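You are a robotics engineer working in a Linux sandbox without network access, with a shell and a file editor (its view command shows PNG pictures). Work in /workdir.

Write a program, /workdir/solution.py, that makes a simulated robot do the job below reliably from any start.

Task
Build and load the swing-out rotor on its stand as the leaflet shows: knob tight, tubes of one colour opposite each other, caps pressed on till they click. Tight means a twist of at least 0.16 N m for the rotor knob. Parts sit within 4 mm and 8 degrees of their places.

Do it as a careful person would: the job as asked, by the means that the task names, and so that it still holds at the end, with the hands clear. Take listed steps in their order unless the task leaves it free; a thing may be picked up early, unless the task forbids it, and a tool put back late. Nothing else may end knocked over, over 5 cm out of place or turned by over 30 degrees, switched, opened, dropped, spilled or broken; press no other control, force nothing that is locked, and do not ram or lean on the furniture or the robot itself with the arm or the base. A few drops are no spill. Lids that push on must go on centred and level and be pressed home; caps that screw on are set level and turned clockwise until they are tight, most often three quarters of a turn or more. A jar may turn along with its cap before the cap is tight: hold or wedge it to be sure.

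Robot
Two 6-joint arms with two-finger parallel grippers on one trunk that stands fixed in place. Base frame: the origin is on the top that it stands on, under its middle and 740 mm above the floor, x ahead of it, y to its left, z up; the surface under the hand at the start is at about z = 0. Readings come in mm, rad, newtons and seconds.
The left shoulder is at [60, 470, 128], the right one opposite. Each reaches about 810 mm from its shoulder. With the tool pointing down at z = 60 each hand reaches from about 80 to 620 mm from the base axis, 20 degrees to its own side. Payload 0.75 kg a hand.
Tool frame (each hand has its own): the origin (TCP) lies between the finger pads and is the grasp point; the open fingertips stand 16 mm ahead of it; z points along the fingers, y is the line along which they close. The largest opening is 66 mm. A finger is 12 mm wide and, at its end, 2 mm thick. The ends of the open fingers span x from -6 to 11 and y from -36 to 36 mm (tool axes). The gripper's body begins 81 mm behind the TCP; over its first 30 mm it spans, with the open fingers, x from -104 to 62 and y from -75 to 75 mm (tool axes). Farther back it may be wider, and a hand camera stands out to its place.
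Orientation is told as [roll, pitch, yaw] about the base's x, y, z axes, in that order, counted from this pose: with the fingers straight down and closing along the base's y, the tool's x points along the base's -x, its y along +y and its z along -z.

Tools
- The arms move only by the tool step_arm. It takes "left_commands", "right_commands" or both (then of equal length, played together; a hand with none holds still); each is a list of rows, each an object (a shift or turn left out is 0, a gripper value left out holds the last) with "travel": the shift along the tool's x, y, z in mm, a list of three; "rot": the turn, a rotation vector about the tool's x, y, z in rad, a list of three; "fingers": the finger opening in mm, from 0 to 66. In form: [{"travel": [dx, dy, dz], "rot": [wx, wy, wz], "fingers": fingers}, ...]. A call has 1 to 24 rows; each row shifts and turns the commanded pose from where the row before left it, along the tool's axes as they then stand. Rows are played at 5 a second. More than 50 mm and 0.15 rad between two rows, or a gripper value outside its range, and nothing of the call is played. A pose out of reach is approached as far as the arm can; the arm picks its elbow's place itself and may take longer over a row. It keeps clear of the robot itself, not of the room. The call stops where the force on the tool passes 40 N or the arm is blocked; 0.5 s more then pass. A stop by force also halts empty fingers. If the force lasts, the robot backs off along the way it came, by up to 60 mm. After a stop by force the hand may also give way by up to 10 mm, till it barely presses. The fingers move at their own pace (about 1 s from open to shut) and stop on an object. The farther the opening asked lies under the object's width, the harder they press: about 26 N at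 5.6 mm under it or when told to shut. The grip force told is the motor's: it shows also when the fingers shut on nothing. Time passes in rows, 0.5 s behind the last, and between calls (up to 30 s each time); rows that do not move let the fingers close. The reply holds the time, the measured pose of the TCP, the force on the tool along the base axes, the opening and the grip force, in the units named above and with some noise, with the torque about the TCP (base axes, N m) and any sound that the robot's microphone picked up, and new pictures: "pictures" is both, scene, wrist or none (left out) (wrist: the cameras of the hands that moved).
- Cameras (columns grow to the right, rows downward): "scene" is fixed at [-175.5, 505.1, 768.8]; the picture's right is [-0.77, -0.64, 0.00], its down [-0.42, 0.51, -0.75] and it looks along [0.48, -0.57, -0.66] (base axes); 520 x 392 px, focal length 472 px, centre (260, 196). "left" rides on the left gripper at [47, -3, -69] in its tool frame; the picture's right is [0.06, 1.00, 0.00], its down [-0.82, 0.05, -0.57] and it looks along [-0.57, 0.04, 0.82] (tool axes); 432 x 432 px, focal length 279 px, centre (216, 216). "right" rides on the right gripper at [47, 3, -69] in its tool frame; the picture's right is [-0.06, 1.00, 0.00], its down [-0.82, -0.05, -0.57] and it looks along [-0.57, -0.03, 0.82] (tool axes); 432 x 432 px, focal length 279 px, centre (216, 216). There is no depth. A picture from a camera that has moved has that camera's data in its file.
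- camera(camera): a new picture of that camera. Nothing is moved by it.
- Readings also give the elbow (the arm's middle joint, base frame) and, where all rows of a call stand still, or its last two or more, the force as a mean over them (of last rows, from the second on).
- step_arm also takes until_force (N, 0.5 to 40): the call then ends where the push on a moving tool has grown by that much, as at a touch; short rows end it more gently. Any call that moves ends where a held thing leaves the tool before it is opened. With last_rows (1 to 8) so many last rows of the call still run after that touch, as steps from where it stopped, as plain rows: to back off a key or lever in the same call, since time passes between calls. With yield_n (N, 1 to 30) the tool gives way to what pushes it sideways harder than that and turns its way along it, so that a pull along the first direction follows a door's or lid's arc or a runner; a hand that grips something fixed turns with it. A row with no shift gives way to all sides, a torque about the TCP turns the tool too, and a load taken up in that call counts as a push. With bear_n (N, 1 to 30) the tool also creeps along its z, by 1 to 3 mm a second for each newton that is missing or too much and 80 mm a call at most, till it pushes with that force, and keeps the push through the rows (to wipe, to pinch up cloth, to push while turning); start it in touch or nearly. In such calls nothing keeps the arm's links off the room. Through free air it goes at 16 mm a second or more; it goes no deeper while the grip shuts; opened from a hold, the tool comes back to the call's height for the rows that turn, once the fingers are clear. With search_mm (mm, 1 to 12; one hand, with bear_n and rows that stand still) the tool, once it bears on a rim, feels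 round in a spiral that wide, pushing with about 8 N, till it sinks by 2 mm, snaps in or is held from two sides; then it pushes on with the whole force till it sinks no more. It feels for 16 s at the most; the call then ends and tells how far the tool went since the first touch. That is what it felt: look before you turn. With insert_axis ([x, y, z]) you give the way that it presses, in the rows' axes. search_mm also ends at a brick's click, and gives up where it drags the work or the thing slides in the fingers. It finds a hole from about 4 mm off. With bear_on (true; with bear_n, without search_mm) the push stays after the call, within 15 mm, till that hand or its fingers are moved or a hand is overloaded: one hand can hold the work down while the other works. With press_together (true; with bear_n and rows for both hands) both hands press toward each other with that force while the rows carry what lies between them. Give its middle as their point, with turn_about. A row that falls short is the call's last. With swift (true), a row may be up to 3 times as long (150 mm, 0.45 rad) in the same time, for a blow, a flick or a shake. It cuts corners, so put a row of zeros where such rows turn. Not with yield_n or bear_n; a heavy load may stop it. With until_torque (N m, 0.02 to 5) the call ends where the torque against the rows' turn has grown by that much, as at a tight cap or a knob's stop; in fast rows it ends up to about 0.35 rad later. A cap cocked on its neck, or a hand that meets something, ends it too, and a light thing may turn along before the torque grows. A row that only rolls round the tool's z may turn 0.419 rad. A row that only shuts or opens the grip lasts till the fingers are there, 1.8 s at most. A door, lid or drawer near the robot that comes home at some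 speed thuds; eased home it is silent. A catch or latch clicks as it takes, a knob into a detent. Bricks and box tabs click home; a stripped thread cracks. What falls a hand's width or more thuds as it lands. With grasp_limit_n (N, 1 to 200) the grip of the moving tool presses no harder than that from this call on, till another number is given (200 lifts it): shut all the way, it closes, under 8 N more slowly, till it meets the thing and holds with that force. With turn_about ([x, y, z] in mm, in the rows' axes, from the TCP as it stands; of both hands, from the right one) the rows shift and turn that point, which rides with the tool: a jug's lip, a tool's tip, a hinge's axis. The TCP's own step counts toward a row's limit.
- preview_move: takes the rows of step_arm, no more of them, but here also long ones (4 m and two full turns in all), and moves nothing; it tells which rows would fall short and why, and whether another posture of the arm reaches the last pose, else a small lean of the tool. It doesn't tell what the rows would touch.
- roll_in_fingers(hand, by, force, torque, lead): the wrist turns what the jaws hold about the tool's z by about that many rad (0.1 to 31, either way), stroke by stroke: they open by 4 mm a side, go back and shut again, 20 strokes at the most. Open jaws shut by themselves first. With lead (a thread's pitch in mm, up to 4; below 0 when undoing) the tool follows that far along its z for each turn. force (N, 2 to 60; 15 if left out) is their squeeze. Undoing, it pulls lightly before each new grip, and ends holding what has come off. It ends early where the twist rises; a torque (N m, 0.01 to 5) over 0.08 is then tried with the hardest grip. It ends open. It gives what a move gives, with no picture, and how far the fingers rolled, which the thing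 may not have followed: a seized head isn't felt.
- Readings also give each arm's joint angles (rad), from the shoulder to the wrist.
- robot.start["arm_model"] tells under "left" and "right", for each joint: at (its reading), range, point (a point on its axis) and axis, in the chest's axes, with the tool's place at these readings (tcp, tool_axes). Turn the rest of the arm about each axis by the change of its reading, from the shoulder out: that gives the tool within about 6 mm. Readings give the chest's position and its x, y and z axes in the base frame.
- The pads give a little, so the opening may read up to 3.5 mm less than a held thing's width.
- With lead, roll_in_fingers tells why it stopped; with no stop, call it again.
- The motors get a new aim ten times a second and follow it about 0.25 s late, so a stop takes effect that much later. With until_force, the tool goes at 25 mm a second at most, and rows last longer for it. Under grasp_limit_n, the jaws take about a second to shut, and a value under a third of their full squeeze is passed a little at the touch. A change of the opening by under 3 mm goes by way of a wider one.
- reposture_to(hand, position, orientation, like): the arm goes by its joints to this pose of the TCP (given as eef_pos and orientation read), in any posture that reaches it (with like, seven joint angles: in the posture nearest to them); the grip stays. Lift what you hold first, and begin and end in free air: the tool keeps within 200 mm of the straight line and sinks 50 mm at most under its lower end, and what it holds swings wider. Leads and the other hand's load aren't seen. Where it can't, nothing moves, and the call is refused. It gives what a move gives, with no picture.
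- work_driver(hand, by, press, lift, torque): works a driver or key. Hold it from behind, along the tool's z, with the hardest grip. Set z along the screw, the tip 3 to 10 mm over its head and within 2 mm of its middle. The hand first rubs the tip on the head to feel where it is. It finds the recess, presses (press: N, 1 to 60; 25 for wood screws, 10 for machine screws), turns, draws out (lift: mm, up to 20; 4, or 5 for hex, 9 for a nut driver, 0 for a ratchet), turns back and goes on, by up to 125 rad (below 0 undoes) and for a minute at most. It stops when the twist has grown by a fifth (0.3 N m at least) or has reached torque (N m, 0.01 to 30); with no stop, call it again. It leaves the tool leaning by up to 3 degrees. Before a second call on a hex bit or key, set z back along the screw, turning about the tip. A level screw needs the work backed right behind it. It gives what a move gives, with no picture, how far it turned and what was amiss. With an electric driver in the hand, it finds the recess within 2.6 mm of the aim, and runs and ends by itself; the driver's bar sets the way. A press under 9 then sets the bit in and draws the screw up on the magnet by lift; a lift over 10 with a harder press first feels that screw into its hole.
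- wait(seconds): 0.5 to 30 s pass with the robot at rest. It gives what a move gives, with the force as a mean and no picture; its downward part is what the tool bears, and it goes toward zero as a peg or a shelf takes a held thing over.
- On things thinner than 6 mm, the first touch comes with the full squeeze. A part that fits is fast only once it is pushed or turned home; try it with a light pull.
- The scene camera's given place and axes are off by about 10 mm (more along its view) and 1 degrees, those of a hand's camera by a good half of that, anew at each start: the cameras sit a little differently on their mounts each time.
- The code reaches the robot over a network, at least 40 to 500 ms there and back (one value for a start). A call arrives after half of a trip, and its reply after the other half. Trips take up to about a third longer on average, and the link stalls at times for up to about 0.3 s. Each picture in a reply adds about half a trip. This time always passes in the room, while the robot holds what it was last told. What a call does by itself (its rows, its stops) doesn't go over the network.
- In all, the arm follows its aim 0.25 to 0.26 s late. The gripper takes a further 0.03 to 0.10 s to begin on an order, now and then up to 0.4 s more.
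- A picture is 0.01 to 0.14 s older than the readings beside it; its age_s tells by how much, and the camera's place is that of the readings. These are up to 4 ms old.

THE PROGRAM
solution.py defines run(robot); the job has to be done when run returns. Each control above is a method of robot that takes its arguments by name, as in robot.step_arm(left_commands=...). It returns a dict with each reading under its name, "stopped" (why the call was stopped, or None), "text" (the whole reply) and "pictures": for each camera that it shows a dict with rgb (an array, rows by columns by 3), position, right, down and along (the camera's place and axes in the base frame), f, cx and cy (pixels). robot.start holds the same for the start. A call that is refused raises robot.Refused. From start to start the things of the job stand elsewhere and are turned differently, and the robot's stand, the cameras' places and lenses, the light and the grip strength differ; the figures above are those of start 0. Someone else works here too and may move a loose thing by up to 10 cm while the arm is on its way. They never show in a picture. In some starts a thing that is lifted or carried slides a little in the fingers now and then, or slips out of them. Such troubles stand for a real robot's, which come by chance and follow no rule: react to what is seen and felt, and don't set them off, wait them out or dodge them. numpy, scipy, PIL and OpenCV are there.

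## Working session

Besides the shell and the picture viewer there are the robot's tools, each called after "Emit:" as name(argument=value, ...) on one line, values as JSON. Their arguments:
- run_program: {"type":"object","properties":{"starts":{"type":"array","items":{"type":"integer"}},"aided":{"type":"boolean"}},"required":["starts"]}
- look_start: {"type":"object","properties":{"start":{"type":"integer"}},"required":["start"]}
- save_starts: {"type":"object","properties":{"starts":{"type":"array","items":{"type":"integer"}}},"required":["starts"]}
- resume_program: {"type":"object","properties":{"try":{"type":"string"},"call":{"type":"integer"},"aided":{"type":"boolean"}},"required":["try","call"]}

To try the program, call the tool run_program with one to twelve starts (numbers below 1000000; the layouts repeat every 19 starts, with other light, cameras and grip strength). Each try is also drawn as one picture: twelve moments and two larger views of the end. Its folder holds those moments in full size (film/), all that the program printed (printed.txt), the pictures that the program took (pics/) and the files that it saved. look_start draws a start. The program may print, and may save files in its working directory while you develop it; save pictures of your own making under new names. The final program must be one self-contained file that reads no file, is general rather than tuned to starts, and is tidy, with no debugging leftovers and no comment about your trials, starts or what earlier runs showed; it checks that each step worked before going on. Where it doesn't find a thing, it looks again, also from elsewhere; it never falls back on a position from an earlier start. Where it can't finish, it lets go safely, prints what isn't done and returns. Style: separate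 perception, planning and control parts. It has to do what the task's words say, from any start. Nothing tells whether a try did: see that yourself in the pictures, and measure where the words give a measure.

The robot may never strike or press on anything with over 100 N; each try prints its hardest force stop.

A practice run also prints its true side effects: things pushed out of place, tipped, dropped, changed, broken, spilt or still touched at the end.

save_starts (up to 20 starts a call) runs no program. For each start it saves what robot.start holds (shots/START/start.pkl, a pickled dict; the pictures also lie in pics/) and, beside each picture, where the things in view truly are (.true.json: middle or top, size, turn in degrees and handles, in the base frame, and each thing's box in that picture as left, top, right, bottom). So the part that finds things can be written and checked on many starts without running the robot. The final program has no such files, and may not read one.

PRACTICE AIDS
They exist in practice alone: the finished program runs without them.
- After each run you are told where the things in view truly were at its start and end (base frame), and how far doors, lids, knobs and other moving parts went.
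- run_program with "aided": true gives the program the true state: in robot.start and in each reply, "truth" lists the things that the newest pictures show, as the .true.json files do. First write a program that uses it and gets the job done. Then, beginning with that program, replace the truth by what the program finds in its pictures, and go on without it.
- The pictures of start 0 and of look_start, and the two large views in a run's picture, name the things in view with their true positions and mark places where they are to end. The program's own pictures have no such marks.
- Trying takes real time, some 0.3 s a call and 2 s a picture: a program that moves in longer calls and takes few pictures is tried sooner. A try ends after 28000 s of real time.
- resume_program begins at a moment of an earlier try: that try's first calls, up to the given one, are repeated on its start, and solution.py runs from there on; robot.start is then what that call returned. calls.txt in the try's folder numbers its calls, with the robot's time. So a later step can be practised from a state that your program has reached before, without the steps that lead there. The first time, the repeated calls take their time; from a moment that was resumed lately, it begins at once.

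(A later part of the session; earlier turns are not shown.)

```bash
cd /workdir; cat src/50_planning.py
```

```text
# ======================================================================================
# Planning
# ======================================================================================

@dataclass
class Handling:
    """How a kind of part is gripped and mounted."""

    width: float  # between the fingers
    pinches: tuple  # heights on the part at which it is pinched for mounting, the best first
    spare_pinches: tuple  # further heights that do for turning it over on the table
    entry: float  # how far above its place it begins to slide in
    hover: float  # how far above its place it is clear of everything
    most_tilt: float = 60 * DEG
    release: float = 0.0  # how far above its place the fingers must let go of it
    shortfall: float = 5.0  # how much higher than that it may stick and still slide home


HANDLING = {
    ROTOR: Handling(38, (24,), (), 35, 76, 50 * DEG, shortfall=10),
    COLLAR: Handling(32, (10.5,), (6,), 20, 40, 40 * DEG),
    KNOB: Handling(37.5, (19,), (15,), 8, 28, 0, release=3),
    BUCKET: Handling(38, (80, 85), (48, 10), 75, 95),
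    ADAPTER: Handling(29.6, (89,), (50, 10), 87, 107, release=9),
    CAP: Handling(41.6, (38,), (46, 17), 10, 65, 40 * DEG),
    **{shape: Handling(21, (114,), (65,), 94, 114, 70 * DEG, release=2) for shape in TUBES},
}
HEADINGS = np.arange(24) * 15 * DEG
STANDOFF = 60.0
SPREAD_TO_TAKE = 16.0  # how much wider than a part the fingers open to come round it
SPREAD_TO_LEAVE = 11.0
HEADROOM = 130.0  # over this height a hand passes above anything that stands on the table
JOINT_LEVERS = np.array([420, 420, 320, 130, 200, 90])
BEST_SIGHT = 22 * DEG  # from the fingers' line to the middle of the part of the picture that they leave free
WRIST_STROKE = 2.4  # how far the wrist rolls to either side when it turns the knob


def lift_for(part):
    """How far a part must rise to be clear of where it rests."""
    if part.perched:
        return HANDLING[part.shape].hover if part.posture != "lying" else 50.0
    return 66.0 if part.shape in TUBES and part.posture == "upright" else 30.0


def hover_over(place):
    """How far above a place a part is clear of everything."""
    return HANDLING[place.shape].hover if place.seat else lift_for(Part(place.shape, place.pose))


def spins_at(place):
    """The turns about its own axis, counted in headings, with which a part may go to a place."""
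    play = 0 if place.seat else 30 * DEG if Part(place.shape, place.pose).posture == "lying" else math.pi
    return np.flatnonzero(np.abs(wrap(HEADINGS, place.shape.period or HEADINGS[1])) < play + 0.01)


class Grasps:
    """The ways to hold a part: tool poses in its axes, by kind of grasp and heading."""

    def __init__(self, part):
        shape, handling = part.shape, HANDLING[part.shape]
        kinds = []
        for rank, height in enumerate(handling.pinches + handling.spare_pinches):
            for tilt in np.arange(-180, 180, 10) * DEG:
                between_fingers = shape.height - height if math.cos(tilt) > 0 else height
                if between_fingers < 30 or abs(math.sin(tilt)) > 0.8:
                    kinds.append((rank, height, tilt))
        rank, height, tilt = np.array(kinds).T[..., None]
        self.twist = wrap(bearing(part.pose[2]), HEADINGS[1]) * (part.posture == "lying")  # levels the fingers
        pinch_point = PINCH_POINT * [shape is not KNOB, 1, 1] + 3 * UP * (shape in TUBES and part.posture == "lying")
        self.poses = shift(z=height) @ hand_attitude(HEADINGS + self.twist, tilt) @ shift(*-pinch_point)
        self.drawbacks = np.minimum(rank, 1)
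        self.for_mounting = (rank < len(handling.pinches)) & (np.abs(tilt) < handling.most_tilt + 0.01)

    def aligned(self, place):
        """A place on the table, turned so that the level grasps stay level there."""
        return place if place.seat else place.turned(-self.twist)


@dataclass
class Transfer:
    """A way to take a part to a place."""

    arm: "Arm"
    part: Part
    grasp: np.ndarray  # the tool's pose in the part's axes
    place: Place
    cost: float
    drag: np.ndarray  # the shift by which the closing fingers roll a lying part aside

    @property
    def goal(self):
        return self.place.pose

    @property
    def hover(self):
        return hover_over(self.place)


@dataclass
class Shove:
    """A way to push a part along the table with shut fingers."""

    arm: "Arm"
    part: Part
    tool: np.ndarray  # the tool's pose as the push begins
    stroke: np.ndarray
    cost: float


class Planner:
    """Chooses grasps, viewpoints and paths that keep the arms clear of everything."""

    ROOMY = 30.0
    AWKWARD = 4.5  # the cost from which a transfer has little slack for a slip
    MOST_REMOVALS = 7

    def __init__(self, scene, arms):
        self.scene, self.things, self.arms = scene, scene.things, arms
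        self.mishaps = {arm: [] for arm in arms}  # tool poses that did not work out
        self.removed = []  # parts that were shifted on the table, once for each time
        self.chance = np.random.default_rng(0)

    def partner(self, arm):
        return next(other for other in self.arms if other is not arm)

    def gaps(self, points, radii, ignore=(), extra=()):
        """How far balls stay from the room, as far as it matters."""
        gaps = np.minimum(points[..., 2] - radii, self.ROOMY)
        radii = np.broadcast_to(radii, gaps.shape)
        for thing in self.things + [Part(BERTH, np.eye(4))]:
            if thing not in ignore:
                near = norm(points - thing.middle) - radii < thing.size + self.ROOMY
                if near.any():
                    gaps[near] = np.minimum(gaps[near], thing.distance(points[near]) - radii[near])
        for balls in extra:
            gaps = np.minimum(gaps, balls.distance(points.reshape(-1, 3)).reshape(gaps.shape) - radii)
        return gaps

    def clearance(self, arm, postures, extra=()):
        """How far an arm, with what it holds, stays from the room in each posture."""
        balls = arm_balls(arm.model.chain, postures, arm.opening)
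        gaps = self.gaps(balls.centres, balls.radii, [arm.load], extra).min(axis=1)
        if arm.load:
            points = apply(arm.model.chain.tool(postures) @ arm.hold, arm.load.shape.skin)
            gaps = np.minimum(gaps, self.gaps(points, 2.0, [arm.load], extra).min(axis=1))
        return gaps

    def pose_costs(self, arm, tools, opening, ignore, extra=()):
        """How awkward each tool pose is; infinite where it is out of reach or blocked."""
        postures = arm.model.chain.solve(tools)
        slack = Chain.slack(postures)
        costs = np.full(len(tools), np.inf)
        able = slack > 0.03
        balls = arm_balls(arm.model.chain, postures[able], opening)
        gaps = self.gaps(balls.centres, balls.radii, ignore, extra)
        tight = np.maximum(np.min(gaps / (0.4 + 0.05 * balls.radii), axis=1), 1e-3)
        costs[able] = np.where(tight > 1, 1.5 / tight, np.inf) + 0.04 / slack[able] + 0.1 * postures[able, 3] ** 2
        for mishap in self.mishaps[arm]:
            apart = (tools - mishap)[:, :3] / [0.7, 0.7, 0.7, 80]
            costs += np.exp(-np.sum(apart**2, axis=(1, 2)))
        return costs

    def visit_costs(self, arm, part, pose, grasps, rise, wanted=True, spread=SPREAD_TO_TAKE):
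        """How awkward it is to come to each wanted grasp along the fingers and to leave it straight up."""
        tools = pose @ grasps
        width = HANDLING[part.shape].width
        camera_up, askew, upward = np.moveaxis(tools[..., 2, :3], -1, 0)
        costs = 0.5 * (np.arccos(np.clip(-upward, -1, 1)) / (30 * DEG)) ** 2 + 0.15 * (camera_up > 0.1) + 8 * askew**2
        most_askew = 0.15 if lean(pose) < 0.15 else 0.55
        costs[~(wanted & (upward < 0.05) & (np.abs(askew) < most_askew))] = np.inf
        juts = [Part(replace(part.shape, solids=part.shape.solids[1:]), pose)] if part.shape.period else []
        for back, up, opening in ((0, 0, width + spread), (0, rise, width), (0, 0, width), (0, rise / 2, width),
                                  (STANDOFF / 2, 0, width + spread), (STANDOFF, 0, WIDE_OPEN)):
            able = np.isfinite(costs)
            if able.any():
                costs[able] += self.pose_costs(arm, shift(z=up) @ tools[able] @ shift(z=-back), opening, [part], juts) / 2
        return costs

    def taking_costs(self, arm, part, grasps, wanted=True):
        """The costs of picking a part up, by drag, kind of grasp and heading, and the drags."""
        sideways = unit(np.cross(UP, part.pose[:3, 2]))
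        asides = (0, 6, -6, 11, -11) if part.posture == "lying" and not part.perched else (0,)
        drags = shift(*np.outer(sideways, asides))
        costs = [self.visit_costs(arm, part, drag @ part.pose, grasps.poses, lift_for(part), wanted) + (aside / 7) ** 2
                 for drag, aside in zip(drags, asides)]
        return np.array(costs) + grasps.drawbacks, drags

    def leaving_costs(self, arm, part, place, grasps, wanted=True, spread=SPREAD_TO_TAKE):
        release = HANDLING[part.shape].release if place.seat else 0
        return self.visit_costs(arm, part, shift(z=release) @ place.pose, grasps, hover_over(place) - release, wanted, spread)

    def transfer(self, part, place):
        """The best way to take a part to a place, or None."""
        grasps = Grasps(part)
        place, spins = grasps.aligned(place), spins_at(place)
        found = []
        for arm in self.arms:
            taking, drags = self.taking_costs(arm, part, grasps, grasps.for_mounting | (place.seat is None))
            leaving = self.leaving_costs(arm, part, place, grasps.poses, np.isfinite(taking).any(axis=(0, 2))[:, None])
            costs = np.array([taking + np.roll(leaving, -spin, axis=1) for spin in spins])
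            spin, drag, kind, heading = np.unravel_index(costs.argmin(), costs.shape)
            found.append(Transfer(arm, part, grasps.poses[kind, heading], place.turned(HEADINGS[spins[spin]]), costs.min(), drags[drag]))
        return min((way for way in found if np.isfinite(way.cost)), key=lambda way: way.cost, default=None)

    def first_leg(self, part, goal, stops):
        """The first transfer of the easiest way to a goal that may lead over stopovers, or None."""
        grasps, places = Grasps(part), [goal] + stops
        legs = np.full((len(places) + 1, len(places)), np.inf)  # from each place, and last from where the part is
        for arm in self.arms:
            visits = []
            for place in places:
                costs = self.leaving_costs(arm, part, grasps.aligned(place), grasps.poses, grasps.for_mounting | (place.seat is None))
                visits.append(np.min([np.roll(costs, -spin, axis=1) for spin in spins_at(place)], axis=0))
            visits = np.array(visits)
            takings = [*visits + grasps.drawbacks, self.taking_costs(arm, part, grasps)[0].min(axis=0)]
            legs = np.minimum(legs, [np.min(taking + visits, axis=(1, 2)) for taking in takings])
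        efforts = legs**2 + 6
        totals = efforts[-1] + dijkstra(efforts[:-1].T, indices=0)
        note('  route', part.shape.name, totals.min(), totals.argmin()); self.totals, self.legs, self.stops = totals, legs, places  #dbg
        ways = (self.transfer(part, places[index]) for index in np.argsort(totals)[:np.isfinite(totals).sum()])
        return next(filter(None, ways), None)

    def adapted(self, way):
        """A transfer made to suit the way the part now sits in the fingers, or None."""
        grasp, spins = inverse(way.arm.hold), HEADINGS[spins_at(way.place)]
        costs = self.leaving_costs(way.arm, way.part, way.place, turn("z", spins) @ grasp, spread=SPREAD_TO_LEAVE - 2)
        costs += np.abs(wrap(spins))
        return replace(way, grasp=grasp, place=way.place.turned(spins[costs.argmin()])) if np.isfinite(costs).any() else None

    def free_spots(self, part, radius, count, shunned=()):
        """Roomy places of the floor that an arm reaches well, the best first."""
        floor, axis = self.scene.floor, self.scene.stand.foot
        room = np.min([thing.distance(floor + [0, 0, 8]) - 110 * (thing in shunned) for thing in self.things if thing is not part], axis=0)
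        room = np.minimum(room, norm(floor - axis) - ROTOR.radius - 10)
        shoulders = sorted((arm.model.chain.shoulder[:2, 3] for arm in self.arms), key=lambda point: norm(point - axis[:2]))
        stretch = np.min(((cdist(floor[:, :2], shoulders) - 380) / 120) ** 4 + [0, 1], axis=1)
        costs = norm(floor - part.foot) / 200 + (80 / np.maximum(room, 1)) ** 3 + stretch
        costs[room < radius + 22] = np.inf
        spots = []
        while len(spots) < count and np.isfinite(costs.min()):
            spots.append(floor[costs.argmin()])
            costs[norm(floor - spots[-1]) < 70] = np.inf
        return [shift(*spot) for spot in spots]

    def resting_places(self, part, shunned=()):
        """Places on the table where a part can be left, standing rather than lying."""
        shape = part.shape
        poses = [] if shape in TUBES else self.free_spots(part, shape.radius, 16, shunned)
        if shape is not ROTOR:
            level = shift(-shape.height / 2, 0, shape.radius) @ turn("y", math.pi / 2)
            poses += [spot @ turn("z", heading) @ level for index, spot in enumerate(self.free_spots(part, part.size, 12, shunned))
                      for heading in HEADINGS[index % 4::4]]
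        return [Place(shape, None, pose) for pose in poses]

    def removal(self, part, shunned=()):
        """A transfer that takes a part to a better place on the table, or None."""
        if self.removed.count(part) >= self.MOST_REMOVALS:
            return None
        return next(filter(None, (self.transfer(part, place) for place in self.resting_places(part, shunned)[:40])), None)

    def shoves_along(self, part, direction, length):
        """The best way for each arm to push a part so far in one direction."""
        height = min(part.middle[2], 20) - 3
        behind = part.middle * [1, 1, 0] + height * UP - np.outer(np.arange(0, 100, 2), direction)
        behind = behind[np.argmax(part.distance(behind) > 15)]
        attitudes = hand_attitude(*np.meshgrid(HEADINGS, np.arange(0, 80, 15) * DEG, HEADINGS[::6])).reshape(-1, 4, 4)
        tools, stroke = shift(*behind) @ attitudes @ shift(-3.5, 0, -13), (length + 10) * direction
        for arm in self.arms:
            costs = np.arccos(np.clip(-tools[:, 2, 2], -1, 1)) ** 2
            for share, back in ((0, 0), (1, 0), (0.5, 0), (0, STANDOFF / 2), (0, STANDOFF), (1, STANDOFF / 2), (1, STANDOFF)):
                able = np.isfinite(costs)
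                costs[able] += self.pose_costs(arm, shift(*share * stroke) @ tools[able] @ shift(z=-back), 0, [part] * (share > 0)) / 2
            yield Shove(arm, part, tools[costs.argmin()], stroke, costs.min())

    def shove(self, part):
        """A way to push a part that cannot be gripped to where there is more room, or None."""
        if part.perched or part.posture == "upright" and part.shape.height > 60 or self.removed.count(part) >= self.MOST_REMOVALS:
            return None
        skin, found = apply(part.pose, part.shape.skin), []
        for direction, length in itertools.product(turn("z", bearing(part.pose[:, 2]) + HEADINGS[::3])[:, :3, 0], (25, 50, 80)):
            track = skin + np.linspace(0, length, 6)[:, None, None] * direction
            room = np.min([thing.distance(track) for thing in self.scene.others(part)], axis=0)
            touching = np.sum(room < 0.5, axis=1)
            if touching.max() <= touching[0] + 1:
                moved = Part(part.shape, shift(*length * direction) @ part.pose)
                taking = min(self.visit_costs(arm, part, moved.pose, Grasps(moved).poses, lift_for(moved)).min() for arm in self.arms)
                outlook = min(taking, 20 - min(room[-1].mean() - room[0].mean(), 50) / 5)
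                found += [replace(way, cost=way.cost + outlook) for way in self.shoves_along(part, direction, length)]
        return min((way for way in found if np.isfinite(way.cost)), key=lambda way: way.cost, default=None)

    def obstructions(self, places):
        """The loose parts that take up the room needed at these places, the tallest first."""
        shape = places[0].shape
        if shape is ROTOR:
            room, margin = [Block((0, -40, 0), (91, 40, 200), self.scene.stand.pose @ quarter) for quarter in QUARTERS], 14
        else:
            room, margin = [Part(shape, place.pose) for place in places], 4
        parts = [part for part in self.scene.loose() if part.shape is not ROTOR
                 and min(space.distance(apply(part.pose, part.shape.skin)).min() for space in room) < margin]
        return sorted(parts, key=lambda part: -part.middle[2])

    def pairing(self, places):
        """Gives each loose part the place that makes the transfers easiest: (part, place, transfer or None)."""
        parts = self.scene.loose(*(place.shape for place in places))
        ways = {(part, place): None if self.obstructions([place]) else self.transfer(part, place)
                for part in parts for place in places if part.shape is place.shape}
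        plans = [list(zip(parts, order)) for order in itertools.permutations(places, len(parts))]
        plan = min((pairs for pairs in plans if all(pair in ways for pair in pairs)), default=[],
                   key=lambda pairs: sum(ways[pair].cost if ways[pair] else 30 for pair in pairs))
        return [(*pair, ways[pair]) for pair in plan]

    def relay(self, part, place, places):
        """The first transfer of a way over the table or, for a tube, over another adapter; or None."""
        stops = [other.lent_to(part.shape) for other in places if other is not place and part.shape in TUBES]
        if self.removed.count(part) < self.MOST_REMOVALS:
            stops += self.resting_places(part)
        return self.first_leg(part, place, stops)

    def next_transfer(self, places):
        """The transfer that best serves to fill these places."""
        plan = self.pairing(places)
        direct = {part: way for part, _, way in plan if way}
        clearing = (direct.get(part) or self.removal(part) for part in self.obstructions(places))
        relays = (self.relay(part, place, places) for part, place, way in plan if not self.obstructions([place])
                  and (way is None or way.cost > self.AWKWARD and part not in self.removed))
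        farthest_first = sorted(direct.values(), key=lambda way: -norm(way.goal[:3, 3] - way.arm.model.chain.shoulder[:3, 3]))
        making_room = (self.removal(other, [part]) for part, _, _ in plan for other in self.neighbours(part))
        shoves = map(self.shove, self.obstructions(places) + [part for part, _, _ in plan])
        for way in filter(None, itertools.chain(clearing, relays, farthest_first, making_room, shoves)):
            if isinstance(way, Shove) or way.place.seat is None:
                self.removed.append(way.part)
            return way
        raise NoWay(f"the {plan[0][0].shape.name} cannot be taken to its place" if plan else f"no {places[0].shape.name} was found")

    def neighbours(self, part):
        """The parts that rest close to this one and can be moved, the nearest first."""
        others = [other for other in self.scene.loose() if other is not part and norm(other.middle - part.middle) < 140
                  and (other.shape not in TUBES or other.posture == "lying")]
        return sorted(others, key=lambda other: norm(other.middle - part.middle))

    def lookout(self, way):
        """A posture in which the other arm is clear of a transfer and sees its end, or None."""
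        arm, shape, chain = way.arm, way.part.shape, way.arm.model.chain
        postures = [chain.solve(shift(z=up) @ pose @ way.grasp @ shift(z=-back)) for pose in (way.goal, way.part.pose)
                    for up, back in ((way.hover, 0), (0, 0), (0, STANDOFF), (way.hover + 40, 0))]
        postures += [arm.joints, *np.linspace(postures[3], postures[7], 5)[1:-1]]
        if shape is KNOB:
            postures += [np.r_[posture[:5], roll] for posture in postures[1:3] for roll in np.linspace(-3, 3, 12)]
        busy = [arm_balls(chain, posture, HANDLING[shape].width) for posture in postures]
        targets = way.goal[:3, 3] + line((0, 0, way.hover - 25), (0, 0, way.hover + 0.7 * shape.height), 8)[:, :3]
        busy.append(Balls(targets[[0, -1]], np.full(2, shape.radius + 10.0)))
        own_eye = (chain.tool(postures[0]) @ arm.model.mount)[:3, 3]
        choices = self.viewpoints(self.partner(arm), targets, 220, 35 * DEG, busy, [way.part, self.scene.stand], [own_eye], busy[:1])
        return choices[0][1] if choices else None

    def blind_spot(self, unseen, visited):
        """The middle of the largest patch of unseen spots within reach; failing that, the stand's foot."""
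        shoulders = [arm.model.chain.shoulder[:3, 3] for arm in self.arms]
        unseen = unseen[cdist(unseen, shoulders).min(axis=1) < 700]
        for point in visited:
            unseen = unseen[norm(unseen - point) > 130]
        if len(unseen) == 0:
            return self.scene.stand.foot + [0, 0, 20]
        return unseen[np.argmax(np.sum(cdist(unseen, unseen) < 110, axis=1))]

    def path(self, arm, goal):
        """Postures that lead an arm to the goal posture."""
        extra = [self.partner(arm).balls]
        start = arm.joints
        ends = np.array([start, goal])
        at_ends = self.clearance(arm, ends, extra)

        def length(*route):
            return norm(np.diff(route, axis=0) * JOINT_LEVERS).sum()

        def clear(here, there):
            postures = np.linspace(here, there, 3 + int(length(here, there) / 10))
            needed = np.min(at_ends - 1 + margin / 160 * cdist(postures * JOINT_LEVERS, ends * JOINT_LEVERS), axis=1)
            return np.all(self.clearance(arm, postures, extra) >= np.minimum(needed, margin))

        above = [self.raised(arm, end) for end in ends]
        for margin, count in ((24, 100), (16, 150), (8, 250)):
            for route in ([start, *above, goal], [start, goal]):
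                if all(map(clear, route, route[1:])):
                    return route[1:]
            from_start, to_goal = [], []
            for node in sorted(self.waypoints(arm, ends, count, margin, extra), key=lambda node: length(start, node, goal)):
                entered, left = clear(start, node), clear(node, goal)
                if entered and left:
                    return [node, goal]
                from_start += [node] * bool(entered)
                to_goal += [node] * bool(left)
            pairs = sorted(itertools.product(from_start, to_goal), key=lambda pair: length(start, *pair, goal))
            for index in np.unique(np.geomspace(1, len(pairs), 60).astype(int)) if pairs else ():
                if clear(*pairs[index - 1]):
                    return [*pairs[index - 1], goal]
        raise NoWay(f"there is no clear way for the {arm.side} arm")

    def raised(self, arm, joints):
        """The posture straight above this one that comes nearest to having headroom."""
        chain = arm.model.chain
        tool = chain.tool(joints)
        lowest = apply(tool @ arm.hold, arm.load.shape.skin)[:, 2].min() if arm.load else tool[2, 3] - 20
        postures = chain.solve(shift(z=np.linspace(max(HEADROOM - lowest, 0), 0, 6)) @ tool)
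        return next(iter(postures[Chain.slack(postures) > 0.03]), joints)

    def waypoints(self, arm, ends, count, margin, extra):
        """Clear postures above and beside the direct way between two postures."""
        shares = np.clip(self.chance.uniform(-0.3, 1.3, (count, 1)), 0, 1)
        aside = self.chance.normal(0, 1, (2, count)) * self.chance.uniform(0, 120, count)
        direct = ends[0] + shares * (ends[1] - ends[0])
        postures = arm.model.chain.solve(shift(*aside, self.chance.uniform(0, 200, count)) @ arm.model.chain.tool(direct))
        postures = np.clip(postures, Chain.LOWER + 0.05, Chain.UPPER - 0.05)
        return postures[self.clearance(arm, postures, extra) >= margin]

    def viewpoints(self, arm, targets, distance, elevation, busy=(), ignore=(), earlier=(), screens=()):
        """Postures from which an arm's camera sees points well, each with its cost, the best first."""
        middle = targets.mean(axis=0)
        heading, steepness, away = (axis.ravel() for axis in np.meshgrid(
            HEADINGS, np.arange(15, 90, 10) * DEG, distance * np.array([0.85, 1, 1.2, 1.45, 1.8])))
        sight = turn("y", -BEST_SIGHT)[:3, 2]
        tools = (shift(*middle) @ hand_attitude(heading, math.pi / 2 - steepness - BEST_SIGHT)
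                 @ shift(*(-arm.model.mount[:3, 3] - away[:, None] * sight).T))
        postures = arm.model.chain.solve(tools)
        eyes = (tools @ arm.model.mount)[:, :3, 3]
        costs = 4 * np.abs(np.log(away / distance)) + ((steepness - elevation) / (25 * DEG)) ** 2 + 0.3 * postures[:, 3] ** 2
        costs += norm((postures - arm.joints) * JOINT_LEVERS) / 1000
        for eye in earlier:
            costs += 6 * np.exp(-(norm(unit(eyes - middle) - unit(eye - middle)) / 0.5) ** 2)
        able = np.flatnonzero((Chain.slack(postures) > 0.08) & (tools[:, 2, 3] > HEADROOM) & (tools[:, 0, 3] > 0))
        able = able[self.clearance(arm, postures[able], busy) > 22]
        screens = [thing for thing in self.things if thing.shape.opaque and thing not in ignore] + list(screens)
        able = able[np.argsort(costs[able])[:40]]
        for index in able:
            costs[index] += 8 * np.mean(np.any([screen.hides(targets, eyes[index]) for screen in screens], axis=0))
        return [(costs[index], postures[index]) for index in able[np.argsort(costs[able])]]
```

```bash
cd /workdir; cat src/65_skills.py
```

```text
# ======================================================================================
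# Control: looking around and handling parts
# ======================================================================================

# Stations high above the table, as x, y, z and the hand's heading, tilt and roll in degrees.
SURVEY = {
    "left": [(330, 260, 270, 0, 0, -30), (370, 200, 240, 0, 0, -90), (330, 190, 270, -45, 5, -110), (380, 130, 260, 0, 0, -175),
             (270, 310, 280, 0, 0, -120), (200, 220, 270, 0, 0, -175), (220, 190, 280, 0, 0, -50), (200, 90, 270, 0, 0, 10),
             (330, 70, 250, 0, 0, 50), (350, 60, 230, -55, 25, 50), (310, 80, 260, 0, -10, -20), (330, 60, 230, -70, 25, 0),
             (240, 30, 270, -70, 5, -40), (280, -60, 240, -65, 30, 100), (260, 100, 220, 0, 25, -30)],
    "right": [(370, -420, 270, 0, 0, 0), (380, -390, 240, 0, 0, -55), (350, -370, 270, 0, -14, -115), (470, -450, 260, 0, 0, -150),
              (390, -410, 230, 10, 15, 10),
              (380, -300, 280, 0, -3, 75), (380, -240, 270, 30, 8, 120), (300, -220, 280, 45, -8, 135), (200, -170, 270, 0, 0, 200),
              (360, -170, 240, 0, 0, 90), (330, -190, 270, 45, -12, 0), (350, -170, 220, 90, 22, -80), (330, -160, 270, 0, 0, -40),
              (280, -110, 270, 60, 0, -160), (190, -130, 280, 70, -8, -165), (90, -150, 270, 0, 0, -80), (220, -150, 270, 0, 0, 20),
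              (260, -30, 230, 60, 25, -75), (280, -20, 260, 65, 15, 50), (340, -40, 230, 50, 20, -110)],
}
PARKING = {"left": (330, 330, 300, 0, 0, -25), "right": (370, -410, 300, 0, 0, 10)}


def station_pose(x, y, z, *angles):
    return shift(x, y, z) @ hand_attitude(*np.multiply(angles, DEG))


class Hands:
    """What the two arms can do together."""

    # Shifts (mm) and turns (degrees) that are tried in turn when a part does not slide in.
    FUMBLES = [(0, 0, 0), (0, 0, 0), (1.2, 0, 1), (-1.2, 0, -1), (0, 1.2, -1), (0, -1.2, 1),
               (0, 0, 4), (0, 0, -4), (1.7, 1.7, 0), (-1.7, -1.7, 0), (1.7, -1.7, 0), (-1.7, 1.7, 0)]
    TIGHT = 0.3  # N m beyond the wrist's friction; well over the twist that the knob needs

    def __init__(self, scene, planner):
        self.scene, self.planner, self.arms = scene, planner, planner.arms

    @property
    def heard_click(self):
        """Whether a click was heard since the last grasp."""
        return any(arm.heard_click for arm in self.arms)

    # ---- moving and looking

    def travel(self, arm, joints, insist=True):
        if Chain.slack(joints) < -0.02:
            raise NoWay(f"a pose is out of the {arm.side} arm's reach")
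        arm.take_hold_of_command()
        try:
            path = self.planner.path(arm, joints)
        except NoWay:
            if not insist:
                raise
            note('no way; parking the other arm')  #dbg
            self.park(self.planner.partner(arm), insist=False)
            path = self.planner.path(arm, joints)
        arm.follow(path, 30 if arm.load else 45)
        if not arm.command_known:
            arm.take_hold_of_command()
            arm.follow([joints])

    def travel_to(self, arm, tool, insist=True):
        self.travel(arm, arm.model.chain.solve(tool), insist)

    def park(self, arm, insist=True):
        self.travel_to(arm, station_pose(*PARKING[arm.side]), insist)

    def look(self, arm):
        view = arm.look()
        view.screens = [self.planner.partner(arm).balls]
        return view

    def look_with_both(self):
        return [self.look(arm) for arm in self.arms]

    def survey(self):
        """Pictures of the whole table."""
        for arm in self.arms:
            self.park(arm)
        views = []
        for arm in self.arms:
            for station in SURVEY[arm.side]:
                with suppress(NoWay):
                    self.travel_to(arm, station_pose(*station))
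                    views.append(self.look(arm))
            self.park(arm)
        return views

    def look_at(self, points, count, distance, elevation, ignore=()):
        """Pictures of some points from several sides."""
        views = []
        for _ in range(count):
            choices = [(cost, arm, joints) for arm in self.arms for cost, joints in self.planner.viewpoints(
                arm, points, distance, elevation, [self.planner.partner(arm).balls], ignore, [view.eye for view in views])[:1]]
            if choices:
                _, arm, joints = min(choices, key=lambda choice: choice[0])
                with suppress(NoWay):
                    self.travel(arm, joints)
                    views.append(self.look(arm))
        return views

    def look_at_assembly(self):
        points = apply(self.scene.stand.pose, ring(70, 110, 8)[:, :3])
        return self.look_at(points, 4, 270, 40 * DEG, self.scene.mounted(STAND, *self.scene.KINDS))

    # ---- gripping and letting go

    def close_in(self, arm, tool):
        """Brings the open fingers round a part, once they are well lined up before it."""
        for _ in range(3):
            arm.glide(tool @ shift(z=-22))
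            if norm((inverse(tool) @ arm.tool)[:2, 3]) < 4:
                break
            note('NB lined up badly', (inverse(tool) @ arm.tool)[:3, 3])  #dbg
            arm.glide(tool @ shift(z=-STANDOFF))
            arm.take_hold_of_command()
        arm.glide(tool, 10)

    def grasp(self, way):
        arm, part = way.arm, way.part
        note('TAKE', part.shape.name, part.middle, 'lean', round(lean(part.pose) / DEG), arm.side, 'tilt', round(math.acos(-way.grasp[2, 2]) / DEG), 'cost', way.cost, 'to', way.goal[:3, 3])  #dbg
        lookout = self.planner.lookout(way)
        if lookout is None:
            self.park(self.planner.partner(arm))
        else:
            self.travel(self.planner.partner(arm), lookout)
        self.travel_to(arm, way.drag @ part.pose @ way.grasp @ shift(z=-STANDOFF))
        views = self.look_with_both()
        fit = self.scene.fit_loose(part, [views[self.arms.index(arm)]])
        note(' refit', difference(fit.pose, part.pose) * U6, fit.support, fit.evidence); snap('take', views, part.shape, fit.pose, self.scene.things)  #dbg
        note(' others', [(p.shape.name, round(f.support, 2), f.evidence) for p in self.scene.loose() for f in [self.scene.fit_loose(p, views)] if f.support < .5 and f.evidence > 15])  #dbg
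        seen = Part(part.shape, fit.pose)
        if fit.support < 0.45 or norm(seen.middle - part.middle) > 10:
            part.pose = fit.pose
            raise Trouble(f"the {part.shape.name} is not where it was")
        for other in self.scene.vanished(views):
            raise Trouble(f"a {other.shape.name} has been moved")
        if norm(seen.top - part.top) > 14:
            part.pose = fit.pose
            raise Outdated(f"the {part.shape.name} points another way")
        for listener in self.arms:
            listener.heard_click = False
        part.pose = way.drag @ fit.pose
        tool = part.pose @ way.grasp
        arm.grip(HANDLING[part.shape].width + SPREAD_TO_TAKE)
        self.close_in(arm, tool)
        note(' at grasp', difference(arm.tool, tool) * U6)  #dbg
        if norm(difference(arm.tool, tool)[:3]) > 7:
            raise Trouble(f"the fingers did not get round the {part.shape.name}")
        arm.grip(0)
        note(' closed', arm.opening, arm.reply[arm.side + '_finger_force'], difference(arm.tool, tool) * U6)  #dbg
        if not arm.grips(part.shape):
            raise Trouble(f"the fingers missed the {part.shape.name}")
        arm.load, arm.hold = part, inverse(arm.tool) @ part.pose
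        arm.lags.load_changed()

    def lift(self, arm):
        part = arm.load
        along = part.pose[:3, 2] if lean(part.pose) < 0.2 else UP
        arm.glide(shift(*lift_for(part) * along) @ arm.tool, 12)

    def let_go(self, arm):
        """Opens the fingers and draws them back."""
        arm.load = None
        arm.lags.load_changed()
        arm.grip(max(arm.opening, 20) + 1 + SPREAD_TO_LEAVE)
        for retreat in (arm.tool @ shift(z=-STANDOFF), shift(z=STANDOFF) @ arm.tool):
            with suppress(NoWay):
                arm.glide(retreat)
                break
        arm.grip(WIDE_OPEN)

    def observe_load(self, arm):
        """Measures how the part sits in the fingers."""
        part, views = arm.load, self.look_with_both()
        fit = self.scene.fit_held(part, arm.tool, views)
        note('  held', difference(inverse(arm.tool) @ fit.pose, arm.hold) * U6, round(fit.support, 2), fit.evidence, arm.opening); snap('held', views, part.shape, fit.pose, self.scene.things)  #dbg
        if fit.support > 0.35:
            part.pose, arm.hold = fit.pose, inverse(arm.tool) @ fit.pose
        return views

    # ---- putting parts in their places

    def carry_to(self, arm, pose, pace=10.0, free=True):
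        """Moves the held part straight to a pose; returns how far off it ends."""
        arm.glide(pose @ inverse(arm.hold), pace, free)
        note('  moved', round(pose[2, 3], 1), difference(arm.load.pose, pose) * U6, 'F', arm.reply[arm.side + '_force'])  #dbg
        return arm.load.foot - pose[:3, 3]

    def bring_over(self, way):
        """Carries the part over its place and measures both; returns the transfer as it must go on."""
        arm, seat = way.arm, way.place.seat
        if seat and way.part.shape is KNOB:
            wrist = arm.model.chain.solve(way.goal @ inverse(arm.hold))[5]
            way = replace(way, place=way.place.turned(wrist + WRIST_STROKE))
        self.travel_to(arm, shift(z=way.hover) @ way.goal @ inverse(arm.hold))
        views = self.observe_load(arm)
        if seat:
            self.scene.refit_mounted(seat, views)
        if norm(difference(inverse(arm.hold), way.grasp)[3:]) > 7 * DEG:
            name, way = way.part.shape.name, None if way.part.shape is KNOB and seat else self.planner.adapted(way)
            if way is None:
                raise NoWay(f"the {name} has turned too far in the fingers")
            self.travel_to(arm, shift(z=way.hover) @ way.goal @ inverse(arm.hold))
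            self.observe_load(arm)
        return way

    def put_down(self, way):
        way = self.bring_over(way)
        self.carry_to(way.arm, shift(z=way.hover - 14) @ way.goal)
        self.lower(way.arm, way.goal, [*np.arange(way.hover - 32, 8, -20), -1.5])
        if way.part.foot[2] > way.goal[2, 3] + 14:
            self.carry_to(way.arm, shift(z=way.hover) @ way.goal, free=False)
            raise NoWay(f"the {way.part.shape.name} cannot be set down there")
        self.let_go(way.arm)
        way.part.pose = way.goal
        fit = self.scene.fit_loose(way.part, self.look_with_both())
        note(' PUT', difference(fit.pose, way.goal) * U6, fit.support)  #dbg
        if fit.support < 0.45:
            raise Trouble(f"the {way.part.shape.name} did not stay where it was put")
        way.part.pose = fit.pose

    def lower(self, arm, goal, heights):
        """Lowers the held part to these heights over a goal; tells whether nothing stopped it."""
        return all(self.carry_to(arm, shift(z=height) @ goal, 8, free=False)[2] < 6.5 for height in heights)

    def slide_in(self, arm, goal):
        """Lowers the held part into its place; tells whether it went all the way."""
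        handling = HANDLING[arm.load.shape]
        for _ in range(3):
            self.carry_to(arm, shift(z=handling.hover - 8) @ goal)
            if norm(self.carry_to(arm, shift(z=handling.entry + 4) @ goal, 8)[:2]) < 1.3:
                break
            self.carry_to(arm, shift(z=handling.hover) @ goal)
        stages = {max(handling.entry - 11, handling.release), min(handling.entry, 16), handling.release}
        home = goal[2, 3] + handling.release
        if not self.lower(arm, goal, sorted(stages, reverse=True)):
            return arm.load.foot[2] < home + handling.shortfall
        self.observe_load(arm)
        if arm.load.foot[2] > home + 3.5:
            self.carry_to(arm, shift(z=handling.release - 3) @ goal, 8, free=False)
        return arm.load.foot[2] < home + handling.shortfall

    def insert(self, way):
        way = self.bring_over(way)
        for x, y, spin in self.FUMBLES:
            if self.slide_in(way.arm, shift(x, y) @ way.goal @ turn("z", spin * DEG)) or self.heard_click:
                return way
            note(' BLOCKED')  #dbg
            self.carry_to(way.arm, shift(z=way.hover) @ way.goal, free=False)
            way = self.bring_over(way)
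        raise Trouble(f"the {way.part.shape.name} does not go into its place")

    def screw_down(self, arm):
        """Turns the gripped knob clockwise, stroke by stroke; tells whether it became tight."""
        friction = 0.12
        for _ in range(10):
            if arm.roll(WRIST_STROKE - arm.joints[5], 0.15, until_torque=0.2):
                friction = min(arm.twist, friction + 0.04)
                note('stroke', arm.twist, arm.load.foot - self.scene.stand.foot)  #dbg
            else:
                for _ in range(12):
                    arm.roll(0.035)
                    note(' step', arm.twist, friction)  #dbg
                    if arm.twist > max(friction, 0.08) + self.TIGHT:
                        return True
            knob, arm.load = arm.load, None
            arm.grip(52)
            arm.roll(-WRIST_STROKE - arm.joints[5])
            arm.load, arm.hold = knob, inverse(arm.tool) @ knob.pose
            arm.grip(0)
        return False

    def press_home(self, arm):
        """Presses the gripped cap harder and harder; tells whether it clicked."""
        for force in (12, 17, 22):
            if not self.heard_click:
                arm.bear_down(force)
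                note(' press', force, arm.load.foot - arm.load.seat.foot, arm.reply[arm.side + '_force'])  #dbg
        arm.bear_down(0)
        return self.heard_click

    def centre_rotor(self, arm):
        """Eases the rotor, by the gripped cap, into the middle of its play."""
        stand, skew = self.scene.stand.pose, self.scene.rotor_skew()
        note(' skew', skew / DEG)  #dbg
        if abs(skew) > 0.8 * DEG:
            self.carry_to(arm, stand @ turn("z", -skew) @ inverse(stand) @ arm.load.pose, 2, free=False)

    def finish_mounting(self, way):
        """Fastens the gripped part if it needs that, lets go, and sees whether it sits right."""
        arm, part = way.arm, way.part
        part.seat = way.place.seat
        try:
            if part.shape is KNOB:
                part.fastened = self.screw_down(arm)
            if part.shape is CAP and (part.fastened or self.press_home(arm)):
                self.centre_rotor(arm)
        finally:
            self.let_go(arm)
            part.pose = way.goal
            part.fastened |= part.shape is CAP and self.heard_click

        def seen_in_place(views):
            return self.scene.settle_on(part, way.place, views, 0.45) and sits_right(part.pose, way.place)

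        top = apply(way.goal, [[0, 0, part.shape.height]])
        seen = seen_in_place(self.look_with_both()) or seen_in_place(self.look_at(top, 3, 200, 45 * DEG, [part]))
        part.fastened &= part.seat is not None and part.foot[2] - way.goal[2, 3] < 2.5
        if not (seen or part.fastened):
            part.seat = None
            raise Trouble(f"the {part.shape.name} does not sit right")

    def carry_out(self, way):
        """Takes a part to its place; if that fails with the part in hand, puts it back."""
        arm, origin = way.arm, Place(way.part.shape, None, way.part.pose)
        self.grasp(way)
        if way.part.seat is None:
            try:
                self.lift(arm)
                if way.place.seat is None:
                    return self.put_down(way)
                way = self.insert(way)
            except Trouble as trouble:  #dbg
                note('TROUBLE in hand' if arm.load else 'TROUBLE', trouble)  #dbg
                if not self.heard_click: arm.load and self.put_away(replace(way, place=origin)); raise  #dbg
            except Trouble:
                if not self.heard_click:
                    if arm.load:
                        self.put_away(replace(way, place=origin))
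                    raise
        return self.finish_mounting(way)

    def put_away(self, way):
        """Leaves the held part at the place of this transfer, or else anywhere on the table."""
        with suppress(NoWay):
            way.arm.glide(shift(z=20) @ way.arm.tool)
        for place in [way.place] + self.planner.resting_places(way.part):
            choice = self.planner.adapted(replace(way, place=place))
            with suppress(NoWay):
                if choice:
                    self.put_down(choice)
                    return
        while self.carry_to(way.arm, shift(z=-10) @ way.part.pose, free=False)[2] < 5:
            pass

    def stand_clear(self):
        """Frees both hands and parks them."""
        for arm in self.arms:
            if arm.opening < WIDE_OPEN - 3:
                self.let_go(arm)
        for arm in self.arms:
            self.park(arm)
```

```bash
cd /workdir; cat src/60_control.py src/70_job.py
```

```text
# ======================================================================================
# Control
# ======================================================================================

class LagModel:
    """Learns how far each joint comes to rest from its command, through weight and friction."""

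    def __init__(self):
        # For each joint: sag per load, friction, friction per load, and a slowly wandering rest.
        self.terms = np.zeros((6, 4))
        self.terms[1:3, 0] = 0.002, 0.004
        self.terms[:, 1] = -0.004, -0.005, -0.007, -0.001, -0.002, -0.005
        self.doubt = np.tile(np.diag([0.002, 0.002, 0.001, 0.002]) ** 2, (6, 1, 1))

    @staticmethod
    def _causes(chain, joints, way):
        upper, fore, tool = chain.frames(joints)
        wrist = apply(fore, [300, 0, 0])
        masses = [(8.2, apply(upper, [40, 0, 205])), (5.2, apply(fore, [140, 0, 0])),
                  (6.9, apply(tool, [-12, 0, -108]))]
        load = np.zeros(6)
        for joint, pivot, borne in ((1, upper[:3, 3], masses), (2, fore[:3, 3], masses[1:]), (4, wrist, masses[2:])):
            load[joint] = sum(weight * np.cross(UP, at - pivot) @ upper[:3, 1] for weight, at in borne) / 1000
        return np.column_stack([load, way, way * np.abs(load), np.ones(6)])

    def lag(self, chain, joints, way):
        return (self._causes(chain, joints, way) * self.terms).sum(axis=1)

    def surprise(self, chain, joints, way, lag):
        """How far a lag puts the hand from where it was expected."""
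        miss = chain.jacobian(joints) @ (lag - self.lag(chain, joints, way))
        return max(norm(miss[:3]), 250 * norm(miss[3:]))

    def learn(self, chain, joints, way, lag, travel):
        self.doubt[:, 3, 3] += 0.001**2 + 0.003**2 * min(norm(travel), 1.0)
        for joint, causes in enumerate(self._causes(chain, joints, way)):
            if abs(way[joint]) > 0.99:
                gain = self.doubt[joint] @ causes / (causes @ self.doubt[joint] @ causes + 0.002**2)
                self.terms[joint] += gain * np.clip(lag[joint] - causes @ self.terms[joint], -0.03, 0.03)
                self.doubt[joint] -= np.outer(gain, causes @ self.doubt[joint])

    def load_changed(self):
        self.doubt[[1, 2, 4], 3, 3] += 0.006**2

    def command_renewed(self):
        self.terms[:, 3] = 0
        self.doubt[:, 3, 3] += 0.006**2


class Arm:
    """Moves one arm in terms of joint angles and true poses."""

    ROWS_PER_CALL = 24
    STILL = {"travel": [0.0, 0.0, 0.0]}
    SOFTNESS = np.array([12, 5.5, 4, 12, 8, 20]) * 1e-6  # of the joints, in rad for each N mm

    def __init__(self, robot, side):
        self.robot, self.side = robot, side
        self.model = ArmModel(robot.start, side)
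        self.told = self.model.readings.chain
        self.lags = LagModel()
        self.way = np.zeros(6)  # which way each joint moved last
        self.load = None  # the part in the fingers
        self.hold = np.eye(4)  # its pose in tool axes
        self.heard_click = False
        self._read(robot.start)
        self.command = self.joints.copy()  # the motors' aim
        self.relabel = np.zeros(6)  # how far from that aim the robot counts its rows since a stop
        self.command_known = False
        self.command_fresh = False  # no move has been made since it was given

    @property
    def tool(self):
        return self.model.chain.tool(self.joints)

    @property
    def balls(self):
        return arm_balls(self.model.chain, self.joints, self.opening)

    def _read(self, reply):
        self.reply = reply
        self.joints = self.model.readings.joints(reply)
        self.opening = reply[self.side + "_gripper_width"]
        self.twist = reply[self.side + "_torque"][2]
        self.heard_click |= any(sound in str(reply.get("heard")) for sound in ("click", "snap"))
        if self.load:
            self.load.pose = self.tool @ self.hold

    def _step(self, rows, **options):
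        lag = self.joints - self.command
        self._read(self.robot.step_arm(**{self.side + "_commands": rows}, **options))
        self.command_known &= not self.reply["stopped"] and "out of reach" not in self.reply["text"]
        if self.reply["stopped"]:
            self.command, self.relabel = self.joints - lag, lag
        if self.load and not self.grips(self.load.shape):
            name, self.load = self.load.shape.name, None
            raise Slip(f"the {name} slipped out of the fingers")
        if self.reply["stopped"] and "torque grew" not in self.reply["text"]:
            raise Trouble(f"the {self.side} arm was stopped: {self.reply['stopped']}")

    def grips(self, shape):
        return -7 < self.opening - HANDLING[shape].width < 3

    def take_hold_of_command(self):
        """Gives the arm, in free air, an absolute command from which relative rows can be counted."""
        if not self.command_known:
            self.lags.command_renewed()
            command = self._command_for(self.joints)
            try:
                self._read(self.robot.reposture_to(**self.model.readings.posture_request(command)))
            except self.robot.Refused:
                return
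            self.command, self.relabel = command, np.zeros(6)
            self.command_known = self.command_fresh = True

    def _command_for(self, joints):
        return np.clip(joints - self.lags.lag(self.told, joints, self.way), Chain.LOWER - 0.03, Chain.UPPER + 0.03)

    def send(self, commands, **options):
        """Plays joint commands as they are, one row each; tells whether all were played."""
        for first in range(0, len(commands), self.ROWS_PER_CALL):
            batch = np.array(commands[first:first + self.ROWS_PER_CALL])
            tools = self.told.tool(np.vstack([self.command, batch]) + self.relabel)
            steps = [difference(inverse(a) @ b, np.eye(4)) for a, b in zip(tools, tools[1:])]
            try:
                self._step([{"travel": step[:3].tolist(), "rot": step[3:].tolist()} for step in steps], **options)
            finally:
                if not self.reply["stopped"]:
                    self.command = batch[-1]
            if self.reply["stopped"]:
                return False
        return True

    def follow(self, postures, pace=40.0, free=True):
        """Goes through postures at up to pace mm a row; in free air it learns its lag."""
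        start = self.joints
        corners = np.vstack([start, postures])
        fine = np.vstack([start] + [np.linspace(a, b, 21)[1:] for a, b in zip(corners, corners[1:])])
        tools = self.told.tool(fine)
        spin = Rotation.from_matrix(tools[1:, :3, :3] @ tools[:-1, :3, :3].transpose(0, 2, 1)).magnitude()
        effort = np.maximum(norm(np.diff(tools[:, :3, 3], axis=0)), 330 * spin)
        progress = np.r_[0, np.cumsum(effort + 1e-6)]
        strides = [0.3 * pace]
        while sum(strides) < progress[-1]:
            strides.insert(len(strides) // 2, min(0.3 + 0.35 * (len(strides) // 2), 1) * pace)
        stops = np.cumsum(strides) * progress[-1] / sum(strides)
        commands, last = [self.command], start
        for joints in np.column_stack([np.interp(stops, progress, column) for column in fine.T]):
            self.way = np.clip(self.way + (joints - last) / 0.0012, -1, 1)
            command, last = self._command_for(joints), joints
            step = difference(*self.told.tool(np.array([command, commands[-1]]) + self.relabel))
            pieces = math.ceil(max(norm(step[:3]) / 48, norm(step[3:]) / 0.144, 1e-9))
            commands += list(np.linspace(commands[-1], command, pieces + 1)[1:])
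        self.send(commands[1:])
        if free and self.command_known:
            self._learn_lag(self.joints - start)

    def _learn_lag(self, travel):
        """Learns from where the arm came to rest, unless the robot has evidently altered the command."""
        state = self.told, self.joints, self.way, self.joints - self.command
        if self.lags.surprise(*state) > 7: note('SURPRISE', self.side, self.lags.surprise(*state), self.command_fresh, bool(self.load))  #dbg
        if self.command_fresh or self.lags.surprise(*state) < (12 if self.load else 8):
            self.lags.learn(*state, travel)
        else:
            self.command_known = False
        self.command_fresh = False

    def glide(self, tool, pace=20.0, free=True):
        """Moves the tool along a straight line."""
        start = self.tool
        step = difference(tool, start)
        shares = np.linspace(0, 1, 2 + int(norm(step[:3]) / 6))[1:]
        postures = self.model.chain.solve(np.array([nudge(start, share * step) for share in shares]))
        if Chain.slack(postures).min() < -0.03:
            raise NoWay(f"a pose is out of the {self.side} arm's reach")
        self.follow(postures, pace, free)

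    def roll(self, angle, stride=0.4, **options):
        """Rolls the hand about its fingers' line; tells whether it got all the way."""
        self.way[5] = np.sign(angle)
        goal = self.command + [0, 0, 0, 0, 0, angle]
        return self.send(np.linspace(self.command, goal, math.ceil(abs(angle) / stride) + 1)[1:], **options)

    def bear_down(self, force):
        """Winds the soft joints up until the tool presses straight down with about this force."""
        torques = self.told.jacobian(self.joints)[2] * -force
        self.way = np.where(np.abs(torques) > 200, np.sign(torques), self.way)
        self.send(np.linspace(self.command, self._command_for(self.joints) + self.SOFTNESS * torques, 4)[[1, 2, 3, 3, 3]])

    def grip(self, opening):
        self._step([{"fingers": float(min(opening, WIDE_OPEN))}, self.STILL])

    def look(self):
        self._step([self.STILL], pictures="wrist")
        return View(self.model, self.reply)


# ======================================================================================
# The job
# ======================================================================================

class Job:
    """Works through the leaflet, one part at a time, and looks again whenever a step goes wrong."""

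    MOST_STEPS = 70
    MOST_TROUBLES = 16
    MOST_SKEW = 1.4 * DEG

    def __init__(self, robot):
        self.robot = robot
        self.arms = [Arm(robot, side) for side in SIDES]
        self.scene = Scene([arm.model for arm in self.arms])
        self.planner = Planner(self.scene, self.arms)
        self.hands = Hands(self.scene, self.planner)
        self.regripped = []  # mounted parts that were gripped again, once for each time
        self.askew = []

    def take_stock(self):
        """Finds all parts, if need be by looking into the corners that the survey leaves out."""
        scene = self.scene
        views = self.hands.survey()
        if scene.stand is None:
            scene.learn(views)
        else:
            scene.update(views)
        if scene.missing() and scene.mounted(ROTOR):
            views += self.hands.look_at_assembly()
            scene.update(views)
        examined, corners = [], []
        while scene.missing() and len(corners) < 6:
            hints = [hint.part for hint in scene.hints
                     if scene.could_be(hint.part) and all(norm(point - hint.part.middle) > 35 for point in examined)]
            note('missing', [s.name for s in scene.missing()], [(h.part.shape.name, *h.part.middle.round().astype(int).tolist(), round(lean(h.part.pose) / DEG), round(h.support, 2), round(h.merit, 2)) for h in scene.hints[:3]])  #dbg
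            if hints and len(examined) < 2 + len(corners):
                examined.append(hints[0].middle)
                views += self.hands.look_at(apply(hints[0].pose, hints[0].shape.colour_points), 3, 190, 55 * DEG)
            else:
                corners.append(self.planner.blind_spot(scene.unseen_floor(views), corners))
                views += self.hands.look_at(corners[-1][None], 3, 290, 60 * DEG)
            scene.update(views, examined)
        note('STOCK', [(p.shape.name, *p.middle.round().astype(int).tolist(), round(lean(p.pose) / DEG)) for p in scene.loose()])  #dbg

    def next_transfer(self):
        """What to do next, or None when nothing is left."""
        scene = self.scene
        for way in filter(None, map(self.second_grip, scene.unfastened())):
            return way
        if scene.open_places():
            return self.planner.next_transfer(scene.open_places())
        self.askew = scene.askew(self.hands.look_at_assembly())
        note('SKEW', scene.rotor_skew() / DEG)  #dbg
        if abs(scene.rotor_skew()) > self.MOST_SKEW:
            return min(filter(None, map(self.second_grip, scene.mounted(CAP)[:2])), key=lambda way: way.cost, default=None)
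        return None

    def second_grip(self, part):
        """A way to grip a mounted part again, or None if that has been tried enough."""
        return self.planner.transfer(part, self.scene.place_of(part)) if self.regripped.count(part) < 3 else None

    def work(self):
        troubles, stock_known = 0, False
        for _ in range(self.MOST_STEPS):
            way = None
            try:
                if not stock_known:
                    self.hands.stand_clear()
                    self.take_stock()
                    stock_known = True
                way = self.next_transfer()
                if way is None:
                    return
                if way.part.seat:
                    self.regripped.append(way.part)
                self.hands.carry_out(way)
            except (Trouble, self.robot.Refused) as trouble:
                print("Trouble:", trouble)
                stock_known, troubles = isinstance(trouble, Outdated), troubles + 1
                if way and not way.part.fastened and (isinstance(trouble, Slip) or way.part.seat):
                    self.scene.things.remove(way.part)
                if way and not isinstance(trouble, (Slip, Outdated)):
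                    self.planner.mishaps[way.arm] += [way.part.pose @ way.grasp, way.goal @ way.grasp]
                if troubles > self.MOST_TROUBLES:
                    return

    def undone(self):
        """What is left to do, in words."""
        counts = [(shape.number - len(self.scene.mounted(shape)), shape) for shapes, _, _ in LEAFLET_STEPS for shape in shapes]
        return ([f"{count} x {shape.name} not in place" for count, shape in counts if count]
                + [f"{part.shape.name} not fastened" for part in self.scene.unfastened()]
                + [f"{part.shape.name} does not sit right" for part in self.askew])


def run(robot):
    job = Job(robot)
    try:
        job.work()
    finally:
        with suppress(Trouble, robot.Refused):
            job.hands.stand_clear()
        print("Not done: " + "; ".join(job.undone()) if job.undone() else "The rotor is built and loaded.")
```

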